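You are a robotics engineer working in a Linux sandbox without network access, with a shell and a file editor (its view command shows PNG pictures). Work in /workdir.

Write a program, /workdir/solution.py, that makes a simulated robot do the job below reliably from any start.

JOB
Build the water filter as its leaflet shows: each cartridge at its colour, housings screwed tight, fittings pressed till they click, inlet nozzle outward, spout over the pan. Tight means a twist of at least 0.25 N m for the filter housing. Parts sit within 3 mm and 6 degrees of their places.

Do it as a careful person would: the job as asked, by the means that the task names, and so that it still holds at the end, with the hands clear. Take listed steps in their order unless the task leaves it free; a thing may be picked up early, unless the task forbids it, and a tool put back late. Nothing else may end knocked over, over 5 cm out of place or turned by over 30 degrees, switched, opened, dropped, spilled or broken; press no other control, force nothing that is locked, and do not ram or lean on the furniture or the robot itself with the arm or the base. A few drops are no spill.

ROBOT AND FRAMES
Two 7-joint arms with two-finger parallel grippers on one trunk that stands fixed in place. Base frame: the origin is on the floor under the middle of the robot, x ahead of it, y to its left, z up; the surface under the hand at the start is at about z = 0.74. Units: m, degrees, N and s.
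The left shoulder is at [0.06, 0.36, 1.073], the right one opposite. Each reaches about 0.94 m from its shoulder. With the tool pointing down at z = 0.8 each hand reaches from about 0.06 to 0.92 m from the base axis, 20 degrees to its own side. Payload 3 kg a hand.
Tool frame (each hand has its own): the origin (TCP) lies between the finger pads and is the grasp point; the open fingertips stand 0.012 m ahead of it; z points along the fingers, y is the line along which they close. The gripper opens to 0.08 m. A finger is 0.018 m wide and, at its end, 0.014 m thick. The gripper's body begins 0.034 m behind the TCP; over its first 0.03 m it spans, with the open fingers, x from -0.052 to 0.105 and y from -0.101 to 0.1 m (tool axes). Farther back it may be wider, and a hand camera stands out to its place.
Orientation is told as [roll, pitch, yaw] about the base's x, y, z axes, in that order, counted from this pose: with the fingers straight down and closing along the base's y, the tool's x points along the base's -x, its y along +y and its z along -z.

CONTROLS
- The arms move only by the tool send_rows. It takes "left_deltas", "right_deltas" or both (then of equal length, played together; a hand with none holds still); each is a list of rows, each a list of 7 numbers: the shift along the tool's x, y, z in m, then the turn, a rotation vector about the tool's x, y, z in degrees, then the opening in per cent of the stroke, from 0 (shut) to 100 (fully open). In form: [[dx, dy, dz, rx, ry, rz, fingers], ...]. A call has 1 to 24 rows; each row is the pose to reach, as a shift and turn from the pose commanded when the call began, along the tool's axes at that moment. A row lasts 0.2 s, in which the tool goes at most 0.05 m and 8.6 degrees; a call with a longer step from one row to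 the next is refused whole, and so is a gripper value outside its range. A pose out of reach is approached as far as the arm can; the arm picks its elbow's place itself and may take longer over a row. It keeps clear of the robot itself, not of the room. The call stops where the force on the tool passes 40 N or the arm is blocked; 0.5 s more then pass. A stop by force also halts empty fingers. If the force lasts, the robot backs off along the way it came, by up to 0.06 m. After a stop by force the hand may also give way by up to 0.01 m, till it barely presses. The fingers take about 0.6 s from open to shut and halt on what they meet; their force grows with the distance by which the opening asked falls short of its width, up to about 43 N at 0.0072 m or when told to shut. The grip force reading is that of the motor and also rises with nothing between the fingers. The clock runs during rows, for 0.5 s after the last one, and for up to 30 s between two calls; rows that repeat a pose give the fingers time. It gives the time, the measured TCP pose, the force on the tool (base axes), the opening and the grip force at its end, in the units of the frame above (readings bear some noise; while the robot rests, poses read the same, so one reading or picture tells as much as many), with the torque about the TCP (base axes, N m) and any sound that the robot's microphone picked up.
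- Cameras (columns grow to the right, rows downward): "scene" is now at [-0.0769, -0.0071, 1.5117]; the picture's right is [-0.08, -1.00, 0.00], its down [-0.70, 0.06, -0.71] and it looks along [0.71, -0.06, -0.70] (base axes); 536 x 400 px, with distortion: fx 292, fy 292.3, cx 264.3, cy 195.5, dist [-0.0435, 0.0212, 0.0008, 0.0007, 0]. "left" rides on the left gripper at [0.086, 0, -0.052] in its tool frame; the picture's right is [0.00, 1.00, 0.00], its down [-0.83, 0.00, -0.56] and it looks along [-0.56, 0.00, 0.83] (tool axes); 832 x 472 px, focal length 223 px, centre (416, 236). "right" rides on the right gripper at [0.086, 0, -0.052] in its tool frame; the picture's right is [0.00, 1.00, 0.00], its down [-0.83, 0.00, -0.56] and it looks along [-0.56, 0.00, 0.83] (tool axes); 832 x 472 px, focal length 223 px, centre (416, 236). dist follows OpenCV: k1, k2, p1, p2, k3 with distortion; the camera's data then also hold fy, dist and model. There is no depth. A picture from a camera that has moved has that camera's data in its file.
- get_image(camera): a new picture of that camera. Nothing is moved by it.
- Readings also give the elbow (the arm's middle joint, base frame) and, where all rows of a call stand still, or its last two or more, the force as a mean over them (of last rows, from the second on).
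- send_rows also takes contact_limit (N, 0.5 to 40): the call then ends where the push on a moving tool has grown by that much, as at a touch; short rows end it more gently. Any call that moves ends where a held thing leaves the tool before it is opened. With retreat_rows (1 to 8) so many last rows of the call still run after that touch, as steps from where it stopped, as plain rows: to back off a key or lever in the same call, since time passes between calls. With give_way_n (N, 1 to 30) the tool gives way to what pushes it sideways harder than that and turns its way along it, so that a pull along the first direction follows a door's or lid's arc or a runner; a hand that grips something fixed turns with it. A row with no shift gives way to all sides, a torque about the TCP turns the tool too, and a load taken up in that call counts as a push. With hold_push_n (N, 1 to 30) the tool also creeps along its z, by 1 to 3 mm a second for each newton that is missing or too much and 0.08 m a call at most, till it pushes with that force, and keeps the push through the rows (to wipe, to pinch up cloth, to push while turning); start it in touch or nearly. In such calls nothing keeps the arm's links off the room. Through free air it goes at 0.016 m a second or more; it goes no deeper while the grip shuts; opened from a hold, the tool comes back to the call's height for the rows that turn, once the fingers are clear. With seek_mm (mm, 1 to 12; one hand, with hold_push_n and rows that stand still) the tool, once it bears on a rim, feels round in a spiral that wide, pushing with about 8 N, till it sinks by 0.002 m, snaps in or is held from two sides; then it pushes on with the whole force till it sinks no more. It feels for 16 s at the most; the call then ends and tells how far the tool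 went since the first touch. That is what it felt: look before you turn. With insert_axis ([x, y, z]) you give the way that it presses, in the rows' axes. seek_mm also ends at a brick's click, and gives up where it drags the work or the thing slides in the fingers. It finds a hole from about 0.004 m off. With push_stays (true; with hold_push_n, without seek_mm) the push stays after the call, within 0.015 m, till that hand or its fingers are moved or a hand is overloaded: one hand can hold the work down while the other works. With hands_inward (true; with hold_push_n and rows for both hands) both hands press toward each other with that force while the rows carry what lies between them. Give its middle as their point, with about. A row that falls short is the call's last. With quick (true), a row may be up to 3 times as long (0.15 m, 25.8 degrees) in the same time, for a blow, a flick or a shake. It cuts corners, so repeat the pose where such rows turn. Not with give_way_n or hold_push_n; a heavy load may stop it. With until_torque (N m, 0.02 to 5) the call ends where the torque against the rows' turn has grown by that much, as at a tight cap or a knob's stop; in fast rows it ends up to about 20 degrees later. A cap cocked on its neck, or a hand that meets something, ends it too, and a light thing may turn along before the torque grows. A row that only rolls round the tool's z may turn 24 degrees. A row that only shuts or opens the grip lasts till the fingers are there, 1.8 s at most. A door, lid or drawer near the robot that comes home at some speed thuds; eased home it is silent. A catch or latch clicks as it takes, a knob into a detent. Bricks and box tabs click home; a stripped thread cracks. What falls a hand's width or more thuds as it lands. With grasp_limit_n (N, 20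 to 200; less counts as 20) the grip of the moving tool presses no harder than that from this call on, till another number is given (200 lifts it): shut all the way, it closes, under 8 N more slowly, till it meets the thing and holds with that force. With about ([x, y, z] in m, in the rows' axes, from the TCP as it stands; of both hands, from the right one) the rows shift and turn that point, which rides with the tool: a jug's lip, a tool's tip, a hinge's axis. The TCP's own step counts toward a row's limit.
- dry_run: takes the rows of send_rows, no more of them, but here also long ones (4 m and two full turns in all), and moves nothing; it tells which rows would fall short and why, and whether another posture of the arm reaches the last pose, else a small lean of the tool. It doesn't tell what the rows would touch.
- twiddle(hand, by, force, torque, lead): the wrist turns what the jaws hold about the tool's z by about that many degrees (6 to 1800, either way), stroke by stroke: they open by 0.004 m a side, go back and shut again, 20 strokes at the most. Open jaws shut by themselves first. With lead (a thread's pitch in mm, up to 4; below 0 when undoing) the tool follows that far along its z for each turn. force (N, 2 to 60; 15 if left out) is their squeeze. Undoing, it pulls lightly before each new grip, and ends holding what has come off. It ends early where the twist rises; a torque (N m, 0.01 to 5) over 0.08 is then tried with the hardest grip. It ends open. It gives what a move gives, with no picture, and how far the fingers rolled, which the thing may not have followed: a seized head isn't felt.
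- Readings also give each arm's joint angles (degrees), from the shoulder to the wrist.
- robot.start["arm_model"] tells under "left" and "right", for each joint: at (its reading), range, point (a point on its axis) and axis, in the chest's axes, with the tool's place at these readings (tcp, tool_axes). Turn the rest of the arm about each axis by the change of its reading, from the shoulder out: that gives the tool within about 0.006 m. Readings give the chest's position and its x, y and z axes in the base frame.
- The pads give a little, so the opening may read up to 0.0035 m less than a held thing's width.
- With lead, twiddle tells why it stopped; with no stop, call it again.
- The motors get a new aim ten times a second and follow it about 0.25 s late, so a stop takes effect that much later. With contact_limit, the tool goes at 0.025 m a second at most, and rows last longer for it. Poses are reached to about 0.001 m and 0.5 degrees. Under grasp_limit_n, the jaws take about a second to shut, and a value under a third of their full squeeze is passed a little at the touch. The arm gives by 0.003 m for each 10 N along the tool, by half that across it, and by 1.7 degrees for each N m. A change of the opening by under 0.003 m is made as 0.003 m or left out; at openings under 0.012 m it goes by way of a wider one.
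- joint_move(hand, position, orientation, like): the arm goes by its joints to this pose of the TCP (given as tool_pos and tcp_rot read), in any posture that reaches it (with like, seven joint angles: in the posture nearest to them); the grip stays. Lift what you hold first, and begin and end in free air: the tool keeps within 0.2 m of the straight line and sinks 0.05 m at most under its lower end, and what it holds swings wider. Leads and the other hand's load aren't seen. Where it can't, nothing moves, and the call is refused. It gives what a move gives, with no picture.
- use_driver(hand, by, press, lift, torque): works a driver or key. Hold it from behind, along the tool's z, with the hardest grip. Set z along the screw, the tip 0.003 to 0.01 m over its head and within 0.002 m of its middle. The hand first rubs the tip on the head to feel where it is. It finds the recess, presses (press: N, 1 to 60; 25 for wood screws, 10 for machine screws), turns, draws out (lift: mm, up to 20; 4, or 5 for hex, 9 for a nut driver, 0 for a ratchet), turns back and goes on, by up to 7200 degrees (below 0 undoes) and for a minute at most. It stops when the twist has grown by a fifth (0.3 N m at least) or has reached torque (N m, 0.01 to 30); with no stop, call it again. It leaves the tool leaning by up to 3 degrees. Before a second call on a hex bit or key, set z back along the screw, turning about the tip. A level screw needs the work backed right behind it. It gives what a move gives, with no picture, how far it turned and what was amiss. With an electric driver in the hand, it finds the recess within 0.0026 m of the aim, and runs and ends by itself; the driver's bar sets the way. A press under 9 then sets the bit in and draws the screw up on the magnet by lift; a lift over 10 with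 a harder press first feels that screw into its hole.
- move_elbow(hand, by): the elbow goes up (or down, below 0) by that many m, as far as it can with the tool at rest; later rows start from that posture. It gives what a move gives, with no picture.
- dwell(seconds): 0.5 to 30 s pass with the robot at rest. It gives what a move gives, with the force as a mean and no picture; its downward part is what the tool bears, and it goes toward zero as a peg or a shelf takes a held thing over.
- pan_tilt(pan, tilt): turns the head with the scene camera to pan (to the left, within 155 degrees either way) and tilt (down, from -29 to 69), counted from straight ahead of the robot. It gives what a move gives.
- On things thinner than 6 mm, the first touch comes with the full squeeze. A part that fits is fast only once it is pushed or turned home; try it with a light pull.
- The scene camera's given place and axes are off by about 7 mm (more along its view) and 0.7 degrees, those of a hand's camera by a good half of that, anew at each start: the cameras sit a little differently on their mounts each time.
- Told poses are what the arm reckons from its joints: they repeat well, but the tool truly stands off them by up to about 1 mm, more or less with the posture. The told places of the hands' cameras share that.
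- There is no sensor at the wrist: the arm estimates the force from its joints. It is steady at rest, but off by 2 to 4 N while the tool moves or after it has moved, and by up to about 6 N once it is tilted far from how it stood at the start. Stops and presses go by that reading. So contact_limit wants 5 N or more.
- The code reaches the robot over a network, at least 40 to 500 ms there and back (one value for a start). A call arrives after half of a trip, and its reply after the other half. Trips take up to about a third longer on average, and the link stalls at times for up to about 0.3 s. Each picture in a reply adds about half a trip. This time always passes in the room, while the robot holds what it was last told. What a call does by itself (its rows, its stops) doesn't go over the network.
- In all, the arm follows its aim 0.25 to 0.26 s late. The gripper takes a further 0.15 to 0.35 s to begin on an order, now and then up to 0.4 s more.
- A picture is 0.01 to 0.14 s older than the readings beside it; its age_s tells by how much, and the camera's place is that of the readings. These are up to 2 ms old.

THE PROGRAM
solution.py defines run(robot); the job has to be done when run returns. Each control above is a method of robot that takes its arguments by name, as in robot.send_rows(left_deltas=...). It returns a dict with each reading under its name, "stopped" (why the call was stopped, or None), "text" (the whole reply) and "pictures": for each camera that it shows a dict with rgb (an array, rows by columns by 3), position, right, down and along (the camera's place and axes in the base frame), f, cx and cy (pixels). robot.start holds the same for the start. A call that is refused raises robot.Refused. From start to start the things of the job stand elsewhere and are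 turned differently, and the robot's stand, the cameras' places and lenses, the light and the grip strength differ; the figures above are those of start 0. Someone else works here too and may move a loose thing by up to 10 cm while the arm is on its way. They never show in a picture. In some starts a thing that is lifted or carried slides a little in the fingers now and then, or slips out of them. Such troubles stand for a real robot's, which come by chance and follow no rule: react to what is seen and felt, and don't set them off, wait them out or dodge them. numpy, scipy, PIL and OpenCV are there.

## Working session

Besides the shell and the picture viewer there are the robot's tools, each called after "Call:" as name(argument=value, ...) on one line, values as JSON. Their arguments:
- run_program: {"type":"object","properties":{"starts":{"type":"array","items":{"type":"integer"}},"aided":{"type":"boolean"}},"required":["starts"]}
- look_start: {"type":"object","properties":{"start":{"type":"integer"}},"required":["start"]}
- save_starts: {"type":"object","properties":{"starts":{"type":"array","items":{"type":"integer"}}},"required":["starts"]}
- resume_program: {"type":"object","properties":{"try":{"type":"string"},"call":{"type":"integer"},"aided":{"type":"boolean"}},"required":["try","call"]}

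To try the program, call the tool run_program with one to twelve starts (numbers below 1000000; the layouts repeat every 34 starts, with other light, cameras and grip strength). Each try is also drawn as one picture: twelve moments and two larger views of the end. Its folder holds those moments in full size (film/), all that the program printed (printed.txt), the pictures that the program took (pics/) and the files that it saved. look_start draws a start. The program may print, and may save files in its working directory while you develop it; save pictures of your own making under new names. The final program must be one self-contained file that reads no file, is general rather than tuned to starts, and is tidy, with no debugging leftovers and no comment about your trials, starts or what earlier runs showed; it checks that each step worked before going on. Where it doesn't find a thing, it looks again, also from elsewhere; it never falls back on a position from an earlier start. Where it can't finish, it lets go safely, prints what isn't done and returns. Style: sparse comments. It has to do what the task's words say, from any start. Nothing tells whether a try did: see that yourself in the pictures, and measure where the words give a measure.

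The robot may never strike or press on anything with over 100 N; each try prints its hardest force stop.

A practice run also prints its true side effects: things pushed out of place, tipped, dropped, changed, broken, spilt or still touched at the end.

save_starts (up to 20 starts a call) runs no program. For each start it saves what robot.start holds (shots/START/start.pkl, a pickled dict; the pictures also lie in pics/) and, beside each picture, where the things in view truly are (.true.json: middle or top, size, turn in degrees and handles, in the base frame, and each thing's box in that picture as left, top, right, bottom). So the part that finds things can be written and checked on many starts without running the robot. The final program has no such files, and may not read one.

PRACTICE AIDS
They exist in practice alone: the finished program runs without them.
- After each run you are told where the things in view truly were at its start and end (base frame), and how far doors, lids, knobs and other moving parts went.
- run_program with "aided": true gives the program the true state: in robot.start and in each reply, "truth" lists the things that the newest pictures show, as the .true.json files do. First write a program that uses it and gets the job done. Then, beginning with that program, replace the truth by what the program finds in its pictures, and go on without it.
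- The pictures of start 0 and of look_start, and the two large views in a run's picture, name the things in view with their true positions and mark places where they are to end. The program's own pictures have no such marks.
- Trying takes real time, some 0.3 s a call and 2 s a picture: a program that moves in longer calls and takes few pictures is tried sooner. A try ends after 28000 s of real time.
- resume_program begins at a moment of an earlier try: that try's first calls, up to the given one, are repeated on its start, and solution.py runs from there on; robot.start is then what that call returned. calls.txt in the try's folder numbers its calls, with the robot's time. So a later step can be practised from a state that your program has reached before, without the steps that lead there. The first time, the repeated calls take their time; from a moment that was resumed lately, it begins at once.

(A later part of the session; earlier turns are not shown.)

```bash
cd /workdir; ls -la src dev; wc -l src/*.py; tail -n 15 /tmp/dry/log1.txt | cut -c1-200; ps aux | grep python | head
```

```text
dev:
total 196
drwxr-xr-x 3 agent agent 4096 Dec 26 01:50 .
drwxr-xr-x 8 agent agent 4096 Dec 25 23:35 ..
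-rw-r--r-- 1 agent agent 3461 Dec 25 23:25 arm0.py
-rwxr-xr-x 1 agent agent  215 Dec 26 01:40 b.sh
-rw-r--r-- 1 agent agent 2730 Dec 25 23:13 ba.py
-rw-r--r-- 1 agent agent 1919 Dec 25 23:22 base.py
-rwxr-xr-x 1 agent agent   69 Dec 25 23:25 build0.sh
drwxr-xr-x 2 agent agent 4096 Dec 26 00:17 cache
-rw-r--r-- 1 agent agent  228 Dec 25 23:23 d1L.pkl
-rw-r--r-- 1 agent agent  228 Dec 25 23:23 d1R.pkl
-rw-r--r-- 1 agent agent  507 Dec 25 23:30 data.py
-rw-r--r-- 1 agent agent  863 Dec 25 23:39 data7.py
-rw-r--r-- 1 agent agent 1224 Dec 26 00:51 devlog.py
-rw-r--r-- 1 agent agent 1020 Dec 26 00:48 devstart.py
-rw-r--r-- 1 agent agent 2875 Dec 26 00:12 dims.py
-rw-r--r-- 1 agent agent 1877 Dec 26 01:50 dry.py
-rw-r--r-- 1 agent agent 1564 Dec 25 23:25 e1.py
-rw-r--r-- 1 agent agent 1980 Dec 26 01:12 e10.py
-rw-r--r-- 1 agent agent 1422 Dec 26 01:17 e11.py
-rw-r--r-- 1 agent agent 3590 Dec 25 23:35 e2.py
-rw-r--r-- 1 agent agent 1623 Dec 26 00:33 e3.py
-rw-r--r-- 1 agent agent 1157 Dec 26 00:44 e4.py
-rw-r--r-- 1 agent agent 7776 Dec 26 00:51 e4lib.py
-rw-r--r-- 1 agent agent  772 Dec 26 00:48 e5.py
-rw-r--r-- 1 agent agent  867 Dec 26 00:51 e6.py
-rw-r--r-- 1 agent agent  287 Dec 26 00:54 e7.py
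-rw-r--r-- 1 agent agent 2253 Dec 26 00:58 e8.py
-rw-r--r-- 1 agent agent 2502 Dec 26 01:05 e9.py
-rw-r--r-- 1 agent agent 4112 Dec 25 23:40 fitparts.py
-rw-r--r-- 1 agent agent 7666 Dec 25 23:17 geom.py
-rw-r--r-- 1 agent agent 8252 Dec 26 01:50 hooks.py
-rw-r--r-- 1 agent agent 1799 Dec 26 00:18 inv.py
-rwxr-xr-x 1 agent agent  415 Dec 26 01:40 lg.sh
-rw-r--r-- 1 agent agent 5176 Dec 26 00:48 lib.py
-rw-r--r-- 1 agent agent 2065 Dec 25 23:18 m1.py
-rw-r--r-- 1 agent agent  537 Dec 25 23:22 m2.py
-rw-r--r-- 1 agent agent 2407 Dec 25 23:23 m3.py
-rw-r--r-- 1 agent agent  567 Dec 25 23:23 m4.py
-rw-r--r-- 1 agent agent  309 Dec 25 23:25 m5.py
-rw-r--r-- 1 agent agent 4211 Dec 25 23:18 meas.py
-rw-r--r-- 1 agent agent 2584 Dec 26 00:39 plan_t.py
-rw-r--r-- 1 agent agent  619 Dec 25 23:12 view.py

src:
total 120
drwxr-xr-x 2 agent agent  4096 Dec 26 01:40 .
drwxr-xr-x 8 agent agent  4096 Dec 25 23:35 ..
-rw-r--r-- 1 agent agent  9474 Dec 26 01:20 a_geom.py
-rw-r--r-- 1 agent agent  9957 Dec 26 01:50 b_models.py
-rw-r--r-- 1 agent agent 22102 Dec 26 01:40 c_vision.py
-rw-r--r-- 1 agent agent 15309 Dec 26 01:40 d_arm.py
-rw-r--r-- 1 agent agent  3806 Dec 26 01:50 e_bench.py
-rw-r--r-- 1 agent agent  9566 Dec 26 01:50 f_plan.py
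-rw-r--r-- 1 agent agent  8523 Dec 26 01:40 g_eyes.py
-rw-r--r-- 1 agent agent  7940 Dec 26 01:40 h_hands.py
-rw-r--r-- 1 agent agent 10119 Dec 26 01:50 i_job.py
  235 src/a_geom.py
  157 src/b_models.py
  391 src/c_vision.py
  258 src/d_arm.py
   80 src/e_bench.py
  150 src/f_plan.py
  158 src/g_eyes.py
  151 src/h_hands.py
  198 src/i_job.py
 1778 total
  plan stand tap knob (195.8 -393.0 754.4) tilt 16  none 0.5s
  plan fetch tap knob (195.8 -393.0 754.4) tilt 16  none 0.3s
  plan stand drip grid (-196.5 -208.0 752.9) tilt 0  1.3 l w48+16 lean 0 1.0s
== spout collar (45.0 -135.0 784.0) [c0 t0 r473 u470]
  plan direct spout collar (135.2 -330.0 762.5) tilt 0  none 7.9s
  plan stand spout collar (135.2 -330.0 762.5) tilt 0  none 8.7s
  plan fetch spout collar (135.2 -330.0 762.5) tilt 0  none 4.2s
 MAKE_ROOM  [c0 t0 r494 u491]
  plan direct spout collar (135.2 -330.0 762.5) tilt 0 w/o none 8.1s
  plan stand spout collar (135.2 -330.0 762.5) tilt 0 w/o none 8.6s
  plan fetch spout collar (135.2 -330.0 762.5) tilt 0 w/o none 4.2s
  plan direct spout collar (135.2 -330.0 762.5) tilt 0 w/o none 10.3s
  plan stand spout collar (135.2 -330.0 762.5) tilt 0 w/o none 10.1s
  plan fetch spout collar (135.2 -330.0 762.5) tilt 0 w/o none 4.5s
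  plan direct spout collar (135.2 -330.0 762.5) tilt 0 w/o none 10.2s
agent     5234  0.0  0.0   4320  2668 ?        S    01:59   0:00 grep python
```

```bash
cd /workdir; cat src/a_geom.py src/b_models.py
```

```text
import copy
import itertools

import cv2
import numpy as np
from scipy import ndimage
from scipy.optimize import least_squares
from scipy.spatial.transform import Rotation

# Geometry. Poses are 4x4 matrices, single or stacked; shapes are written in mm and held in m.

X, Y, Z = np.eye(3)
SAME = np.eye(4)
RANDOM = np.random.default_rng(0)


def norm(v):
    return np.linalg.norm(v, axis=-1)


def unit(v):
    return v / (norm(v)[..., None] + 1e-12)


def frame(R=np.eye(3), p=(0, 0, 0)):
    T = np.tile(SAME, np.broadcast_shapes(np.shape(R)[:-2], np.shape(p)[:-1]) + (1, 1))
    T[..., :3, :3], T[..., :3, 3] = R, p
    return T


def place(T):
    return T[..., :3, 3]


def shift(*p):
    return frame(p=p[0] if len(p) == 1 else p)


def lifted(poses, height):
    return shift(Z * np.asarray(height)[..., None]) @ poses


def spin(vector):
    vector = np.asarray(vector, float)
    return frame(Rotation.from_rotvec(vector.reshape(-1, 3)).as_matrix().reshape(*vector.shape, 3))


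def turn(axis, degrees):
    return spin(unit(np.asarray(axis, float)) * np.radians(degrees)[..., None])


def inverse(T):
    R = T[..., :3, :3].swapaxes(-1, -2)
    return frame(R, -(R @ T[..., :3, 3:])[..., 0])


def apply(T, points):
    return np.asarray(points) @ T[..., :3, :3].swapaxes(-1, -2) + (place(T) if T.ndim == 2 else place(T)[..., None, :])


def rotvec(T):
    return Rotation.from_matrix(T[..., :3, :3].reshape(-1, 3, 3)).as_rotvec().reshape(*T.shape[:-2], 3)


def angle(a, b):
    return np.degrees(np.arccos(np.clip((unit(a) * unit(b)).sum(-1), -1, 1)))


def swing(a, b):
    """The smallest turn that takes direction a to direction b."""
    return turn(np.cross(a, b) + 1e-9 * np.cross(a, [0.6, 0.8, 1e-3]), angle(a, b))


def about(point, T):
    return shift(point) @ T @ shift(-np.asarray(point))


def nudge(T, step):
    """T shifted by step[:3] and turned about its own origin by step[3:], along the outer axes."""
    return shift(step[..., :3]) @ about(place(T), spin(step[..., 3:])) @ T


def between(a, b, share):
    step = np.r_[place(b) - place(a), rotvec(b @ inverse(a))]
    return nudge(a, np.asarray(share)[..., None] * step)


def spread(half, step):
    n = max(1, int(2 * half / step))
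    return (np.arange(n) + 0.5) / n * 2 - 1


def circle(radius, step, least=6):
    a = np.linspace(0, 2 * np.pi, max(least, int(2 * np.pi * radius / step)), endpoint=False)
    return np.c_[np.cos(a), np.sin(a), a * 0]


class Solid:
    """A box, or a cylinder along its own z that may be hollow."""

    def __init__(self, pose, half, colour, is_round=False, bore=0.0):
        self.pose, self.half, self.colour, self.is_round, self.bore = pose, np.array(half), colour, is_round, bore

    def moved(self, T):
        return Solid(T @ self.pose, self.half, self.colour, self.is_round, self.bore)

    def local(self, points):
        return (points - place(self.pose)) @ self.pose[:3, :3]

    def corners(self):
        return apply(self.pose, self.half * list(itertools.product((-1, 1), repeat=3)))

    def distance(self, points):
        x, y, z = np.moveaxis(self.local(points), -1, 0)
        if self.is_round:
            radius = np.sqrt(x * x + y * y)
            x, y = np.maximum(radius - self.half[0], (self.bore or -1) - radius), -1
        else:
            x, y = abs(x) - self.half[0], abs(y) - self.half[1]
        z = abs(z) - self.half[2]
        outside = np.sqrt(np.maximum(x, 0) ** 2 + np.maximum(y, 0) ** 2 + np.maximum(z, 0) ** 2)
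        return outside + np.minimum(np.maximum(np.maximum(x, y), z), 0)

    def cast(self, eye, rays, shrink=0.0):
        """The multiple of each ray at which it first meets the solid, or infinity."""
        o = np.moveaxis(self.local(eye), -1, 0)
        d = np.moveaxis(rays @ self.pose[:3, :3], -1, 0) + 1e-12
        half, enter, leave = self.half - shrink, -np.inf, np.inf
        for k in (2,) if self.is_round else (0, 1, 2):
            middle, span = -o[k] / d[k], half[k] / abs(d[k])
            enter, leave = np.maximum(enter, middle - span), np.minimum(leave, middle + span)
        if self.is_round:
            square = d[0] ** 2 + d[1] ** 2
            middle = -(o[0] * d[0] + o[1] * d[1]) / square
            miss = o[0] ** 2 + o[1] ** 2 - middle ** 2 * square
            span = np.sqrt(np.maximum(half[0] ** 2 - miss, 0) / square)
            enter, leave = np.maximum(enter, middle - span), np.minimum(leave, middle + span)
            if self.bore:
                span = np.sqrt(np.maximum((self.bore + shrink) ** 2 - miss, 0) / square)
                enter = np.where(abs(enter - middle) < span, middle + span, enter)
        return np.where((enter < leave) & (enter > 0), enter, np.inf)

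    def outline(self, eye, step):
        """Points and directions along the edges and the silhouette, hidden ones too."""
        points, along = [], []
        if self.is_round:
            for radius, end in itertools.product(filter(None, (self.half[0], self.bore)), (-1, 1)):
                ring = circle(radius, step, 12)
                points.append(ring * radius + Z * end * self.half[2])
                along.append(np.cross(Z, ring))
            o, t = self.local(eye), spread(self.half[2], step)
            for side in (-1, 1):
                a = np.arctan2(o[1], o[0]) + side * np.arccos(min(1, self.half[0] / (np.hypot(o[0], o[1]) + 1e-9)))
                points.append(np.c_[t * 0 + np.cos(a), t * 0 + np.sin(a), t] * self.half)
                along.append(np.tile(Z, (len(t), 1)))
        else:
            for k, u, v in itertools.product(range(3), (-1, 1), (-1, 1)):
                t = spread(self.half[k], step)
                points.append(np.roll(np.c_[t, t * 0 + u, t * 0 + v], k, 1) * self.half)
                along.append(np.tile(np.eye(3)[k], (len(t), 1)))
        return apply(self.pose, np.vstack(points)), np.vstack(along) @ self.pose[:3, :3].T

    def patches(self, step):
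        """Middles of small pieces of the surface, and their outward areas."""
        points, areas, (a, _, h) = [], [], self.half
        if self.is_round:
            heights = spread(h, step) * h
            for (radius, side), z in itertools.product(((a, 1), (self.bore, -1))[:1 + bool(self.bore)], heights):
                ring = circle(radius, step)
                points.append(ring * radius + Z * z)
                areas.append(ring * side * 4 * np.pi * radius * h / len(ring) / len(heights))
            radii = (a + self.bore) / 2 + spread((a - self.bore) / 2, step) * (a - self.bore) / 2
            for radius, end in itertools.product(radii, (-1, 1)):
                ring = circle(radius, step, 3)
                points.append(ring * radius + Z * end * h)
                areas.append(ring * 0 + Z * end * 2 * np.pi * radius * (a - self.bore) / len(ring) / len(radii))
        else:
            for k, end in itertools.product(range(3), (-1, 1)):
                _, b, c = np.roll(self.half, -k)
                face = np.roll(list(itertools.product([end], spread(b, step), spread(c, step))), k, 1)
                points.append(face * self.half)
                areas.append(face * 0 + np.eye(3)[k] * end * 4 * b * c / len(face))
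        return apply(self.pose, np.vstack(points)), np.vstack(areas) @ self.pose[:3, :3].T


def rod(a, b, diameter, colour='', bore=0.0):
    a, b = np.array(a) / 1e3, np.array(b) / 1e3
    half = diameter / 2e3, diameter / 2e3, norm(b - a) / 2
    return Solid(shift((a + b) / 2) @ swing(Z, unit(b - a)), half, colour, True, bore / 2e3)


def post(z0, z1, diameter, colour='', bore=0.0, at=(0, 0)):
    return rod((*at, z0), (*at, z1), diameter, colour, bore)


def block(xs, ys, zs, colour=''):
    bounds = np.array([xs, ys, zs]) / 1e3
    return Solid(shift(bounds.mean(1)), abs(bounds[:, 1] - bounds[:, 0]) / 2, colour)


def moved(T, solids):
    return [solid.moved(T) for solid in solids]


def distance(solids, points):
    return np.min([solid.distance(points) for solid in solids], 0)


def cast(solids, eye, rays, shrink=0.0):
    return np.min([solid.cast(eye, rays, shrink) for solid in solids], 0)


class Cloud:
    """Points all over some solids, in small groups, for testing many poses against obstacles at once."""

    def __init__(self, solids, step):
        points = np.vstack([p for s in solids for p in (s.patches(step)[0], s.outline(X, step)[0])])
        self.points = points[distance(solids, points) > -1e-4]
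        groups = [self.points]
        while len(groups[0]) > 24:
            groups = [half for g in groups for half in np.array_split(g[g[:, np.ptp(g, axis=0).argmax()].argsort()], 2)]
        self.groups = np.array([np.resize(g, groups[0].shape) for g in groups])
        self.middles = self.groups.mean(1)
        self.radii = norm(self.groups - self.middles[:, None]).max(1)

    def clearance(self, poses, obstacles, cap=0.02):
        """The least distance to the obstacles at each pose; it is exact up to cap, unless they overlap by far."""
        poses = poses.reshape(-1, 4, 4)
        least, size = np.full(len(poses), cap), norm(self.points).max()
        for solid in obstacles:
            near = np.flatnonzero((solid.distance(place(poses)) < size + least) & (least > min(cap, 0) - 0.002))
            if len(near):
                n, g = np.nonzero(solid.distance(apply(poses[near], self.middles)) < self.radii + least[near, None])
                np.minimum.at(least, near[n], solid.distance(apply(poses[near[n]], self.groups[g])).min(1))
        return least


# The things. Places are in the frame of the filter's base: origin under its middle, z from the floor.

TABLE = 0.740
BOSSES = [(40, 125), (40, 40), (40, -45)]
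RING_STANDS = [(-45, 340), (-45, 250), (50, -365)]


def tray(x, y, wall, zs, colour, at=(0, 0)):
    sides = [block((s * (x - wall), s * x), (-y, y), zs, colour) for s in (-1, 1)]
    sides += [block((wall - x, x - wall), (s * (y - wall), s * y), zs, colour) for s in (-1, 1)]
    return moved(shift(at[0] / 1e3, at[1] / 1e3, 0), sides)


SOCKETS = [post(780, 793, 18.5, 'grey', 12, (-50, 150)),
           *[post(780, 791.3, 16.5, 'grey', 8.6, (-50, y)) for y in (110, 74, 44, 8, -24)],
           post(780, 791.4, 21.6, 'grey', 12.5, (-50, -66)), post(780, 797, 18.4, 'grey', 8.8, (45, -135)),
           *tray(34, 32, 3, (780, 784.4), 'grey', (-40, -135))]
MOUNTS = [solid for at in BOSSES for solid in (post(780, 791.7, 42.4, 'white', at=at), post(791.7, 808, 12.7, 'white', at=at))]
LABELS = [block((-5.75, 5.75), (y - 27.5, y + 27.5), (779.9, 780.3), colour)
          for (_, y), colour in zip(BOSSES, ('white', 'black', 'orange'))]
SLAB = [block((-81, 81), (-176, 176), (749, 779), 'any'), block((-79, 79), (-174, 174), (770, 780), 'pale')]
BOARD = [block((-90, 180), (-421, 421), (700, 749), 'board'),
         *[post(749, 760.5, 21, 'board', 8, (143, y)) for y in (128, 92, 48, 12, -45)],
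         post(749, 761.2, 25, 'board', 12, (143, -110)), post(749, 767, 18, 'board', 8, (155, -185)),
         *[solid for (x, y), d, w in [(at, 42.6, 28) for at in RING_STANDS] + [((135, -330), 18, 18)]
           for solid in (post(749, 760, d, 'board', at=(x, y)), block((x - 5, x + 5), (y - w, y + w), (749, 758), 'board'))]]
ROOM = [block((-500, 500), (-660, 640), (600, 740), 'table'),
        block((0, 30), (-900, 900), (0, 310), 'any').moved(shift(0.239, 0, TABLE) @ turn(Y, 30)),
        block((-600, 600), (635, 800), (0, 2000), 'any'),
        block((-74, 169), (-660, -441), (740, 820), 'any'), block((-107, 202), (-660, -474), (740, 840), 'any'),
        *[post(740, 820, 66, 'any', at=(x, -474)) for x in (-74, 169)]]
FIXED = ROOM + BOARD + SLAB + SOCKETS + MOUNTS + LABELS


def fingers(gap):
    g = gap * 500
    return [block((-x, x), (s * (g + y0), s * (g + y1)), zs, 'any') for s in (-1, 1) for x, y0, y1, zs in
            ((9, 0, 14, (-7, 12)), (10, 4, 19, (-14, -7)), (10.5, 5, 23, (-22, -14)), (10.5, 5, 26.5, (-40, -22)))]


def pads(gap):
    return [block((-9, 9), (s * gap * 500, s * (gap * 500 + 9)), (-5.2, 8.9), 'black') for s in (-1, 1)]


PALM = [block((-19, 19), (-99, 99), (-55, -41), 'any'), block((-23, 23), (-102, 102), (-112, -50), 'any'),
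        block((-14, 14), (-93, 93), (-42, -34), 'any'), block((-31, 31), (-60, 60), (-112, -62), 'any'),
        block((-52, 0), (-19, 19), (-82, -46), 'any'),
        block((-10, 10), (-16, 16), (-26, -3.5), 'any').moved(shift(0.086, 0, -0.052) @ turn(Y, -34.3)),
        rod((28, 0, -95), (90, 0, -70), 24, 'any'), post(-170, -110, 92, 'any'),
        *[rod((0, 0, -138), (40, y, -138), 50, 'any') for y in (-95, 95)]]


def sphere_points(n):
    k = np.arange(n) + 0.5
    z, a = 1 - 2 * k / n, k * np.pi * (3 - 5 ** 0.5)
    return np.c_[np.sqrt(1 - z * z) * np.cos(a), np.sqrt(1 - z * z) * np.sin(a), z]


DIRECTIONS = sphere_points(160)


class Kind:
    """What a part looks like and how it can be held. It is written upright on z = 0 and kept about its middle.

    turns is how many places round z look alike (0: all); with ends, it is the same upside down; it lies on a side that faces flat.
    A grip is two ends of the line that the pads press on, the width there, and the closing axis (None: any across z).
    tips are grips that only do for carrying it somewhere.
    key is the colour that gives it away, upright how much likelier it stands than not, homes the stands made for it.
    """

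    def __init__(self, name, solids, grips=(), key='', turns=0, ends=False, flat=X, upright=0.0, homes=(), tips=()):
        self.name, self.key, self.turns, self.ends, self.flat, self.upright = name, key, turns, ends, flat, upright
        heights = np.vstack([s.outline(X, 1)[0] for s in solids])[:, 2]
        self.middle = (heights.min() + heights.max()) / 2
        self.solids = moved(shift(0, 0, -self.middle), solids)
        self.grips, self.tips = ([(np.array(line) / 1e3 - Z * self.middle, width / 1e3, axis) for line, width, axis in g] for g in (grips, tips))
        self.homes = [self.standing(*home) for home in homes]
        self.seen = [s for s in self.solids if s.colour != 'clear']
        step = np.sqrt(sum(norm(s.patches(0.01)[1]).sum() for s in self.seen) / 300)
        pieces = [(*s.patches(step), s.colour) for s in self.seen]
        points, areas = np.vstack([p for p, _, _ in pieces]), np.vstack([a for _, a, _ in pieces])
        outer = distance(self.seen, points + unit(areas) * 3e-4) > 0
        self.points, self.areas = points[outer].astype(np.float32), areas[outer].astype(np.float32)
        self.colours = np.concatenate([[c] * len(p) for p, _, c in pieces])[outer]
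        lifted = self.points + unit(self.areas) * 3e-4
        self.open_to = np.isinf(cast(self.seen, lifted, DIRECTIONS[:, None]))
        self.cloud = Cloud(self.solids, max(0.003, step))
        self.radius = norm(self.cloud.points).max()

    def standing(self, x, y, z, yaw=0):
        return shift(x / 1e3, y / 1e3, z / 1e3 + self.middle) @ turn(Z, yaw)

    def levelled(self, pose):
        """The nearest pose in which the part could stand or lie on a level top."""
        up = pose[2, :3]
        sides = [self.flat, -self.flat] if self.turns else [unit(up * (1, 1, 0))]
        return pose @ swing(max([Z, -Z, *sides], key=lambda side: side @ up), up)

    def alike(self, pose):
        """Poses in which the part looks the same."""
        poses = pose @ turn(Z, np.arange(0, 360, 360 / (self.turns or 12)))
        return np.vstack([poses, poses @ turn(X, 180)]) if self.ends else poses

    def nearest(self, pose, other):
        """The pose that looks like the first and is turned least from the other."""
        pose = min(self.alike(pose), key=lambda T: norm(rotvec(T @ inverse(other))))
        return pose if self.turns else frame((swing(other[:3, 2], pose[:3, 2]) @ other)[:3, :3], place(pose))


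def girth(z0, z1, width, axis=None):
    return ((0, 0, z0), (0, 0, z1)), width, axis


def endwise(height, y=0):
    return ((0, y - 2.5, height / 2), (0, y + 2.5, height / 2)), height, Z


def cartridge(name, body, caps):
    return Kind(name + ' cartridge', [post(0, 4, 32.6, caps, 14.5), post(4, 91, 32, body, 14.5), post(91, 95, 32.6, caps, 14.5)],
                [girth(4, 91, 32)], body, ends=True)


ARCH = [(0, 0, 32), (0, 0, 115), (-3.5, 0, 128), (-13, 0, 139), (-26, 0, 143.7), (-62, 0, 145), (-74, 0, 142),
        (-83, 0, 132.5), (-85.8, 0, 121), (-85.9, 0, 104)]
SPOUT = Kind('spout', [post(0, 9, 8, 'metal'), post(9, 32, 19, 'metal'), *[rod(a, b, 9.5, 'metal') for a, b in zip(ARCH, ARCH[1:])]],
             [girth(34, 115, 9.5, Y), girth(34, 115, 9.5, X), (((0, 0, 110), (-4, 0, 130)), 9.5, Y)],
             'metal', turns=1, flat=Y, homes=[(155, -185, 758, 15)])
LINK = Kind('link tube', [*[post(*sizes, 'white', at=(0, y)) for y in (-18, 18) for sizes in ((0, 9, 8), (9, 29, 15.2), (29, 30.8, 11))],
                          rod((0, -18, 22.8), (0, 18, 22.8), 10.2, 'blue')],
            [girth(9, 29, 51.2, Y), (((0, -9, 22.8), (0, 9, 22.8)), 10.2, X), *[(((0, y, 9), (0, y, 29)), 15.2, X) for y in (-18, 18)]],
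            'blue', turns=2, tips=[endwise(30.8, -18), endwise(30.8, 18)])
SIEVE = Kind('inlet sieve', [post(0, 26, 11, 'red')], [girth(0, 26, 11)], 'red', ends=True, tips=[endwise(26)])
VALVE = Kind('tap valve', [post(0, 10.3, 12, 'brass'), post(10.3, 21.7, 17.6, 'brass'), post(21.7, 32, 7.5, 'brass')],
             [girth(10.3, 21.7, 17.6)], 'brass', tips=[endwise(32)])
STOPPER = Kind('flush stopper', [post(0, 9, 8, 'black'), post(9, 24.7, 15.6, 'black')], [girth(9, 24.7, 15.6)], 'black',
               tips=[endwise(24.7)])
ELBOW = Kind('inlet elbow', [post(0, 28, 27, 'white', 20), post(28, 37.5, 27, 'white'), post(37.5, 40, 22.5, 'white'),
                             rod((0, 10, 32), (0, 27, 32), 13, 'white'), rod((0, 27, 32), (0, 30.7, 32), 11, 'red')],
             [girth(0, 37.5, 27), (((0, 8.6, 27), (0, 8.6, 37)), 44.2, Y)], 'white', turns=1, tips=[endwise(40)])
COLLAR = Kind('spout collar', [post(0, 5.5, 33, 'metal', 19.6), post(5.5, 9, 28, 'metal', 19.6)], [girth(0, 5.5, 33)],
              'metal', upright=0.15, homes=[(135, -330, 758)])
PAN = Kind('drip pan', [block((-27.4, 27.4), (-25.3, 25.3), (0, 2.5), 'black'), *tray(29.7, 27.6, 2.3, (0, 18), 'black')],
           [girth(0, 18, 56, Y), girth(0, 18, 60, X)], 'black', turns=2, upright=0.15)
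KNOB = Kind('tap knob', [post(0, 11, 29.5, 'blue', 8), post(11, 15, 29.5, 'blue'), post(15, 17, 26.5, 'blue')],
            [girth(0, 15, 29.5)], 'blue', upright=0.15)
RING = Kind('sealing ring', [post(0, 4, 54, 'black', 44)], [((way * 23.6, way * 23.6 + Z * 4), 7.2, way) for way in circle(1, 1, 24)],
            'black', ends=True, homes=[(x, y, 758) for x, y in RING_STANDS])
GRID = Kind('drip grid', [*[block((x - 2, x + 2), (-24, 24), (10, 12.5), 'metal') for x in range(-24, 25, 8)],
                          *[block((-26, 26), (s * 20, s * 23.5), (0, 10), 'metal') for s in (-1, 1)],
                          block((-10, 10), (-1.25, 1.25), (12.5, 24.5), 'metal')],
            [girth(12.5, 24.5, 2.5, Y), girth(0, 12.5, 48, Y)], 'metal', turns=2, upright=0.1)
CARTRIDGES = [cartridge('sediment', 'white', 'blue'), cartridge('carbon', 'black', 'white'), cartridge('mineral', 'orange', 'white')]
HOUSING = Kind('filter housing', [post(0, 14, 55.3, 'blue', 46), post(14, 104.4, 51, 'clear', 46),
                                  post(104.4, 118, 55.3, 'blue'), post(118, 121, 51, 'blue')],
               [girth(104.4, 118, 55.3), girth(22, 103, 51)], 'blue')
```

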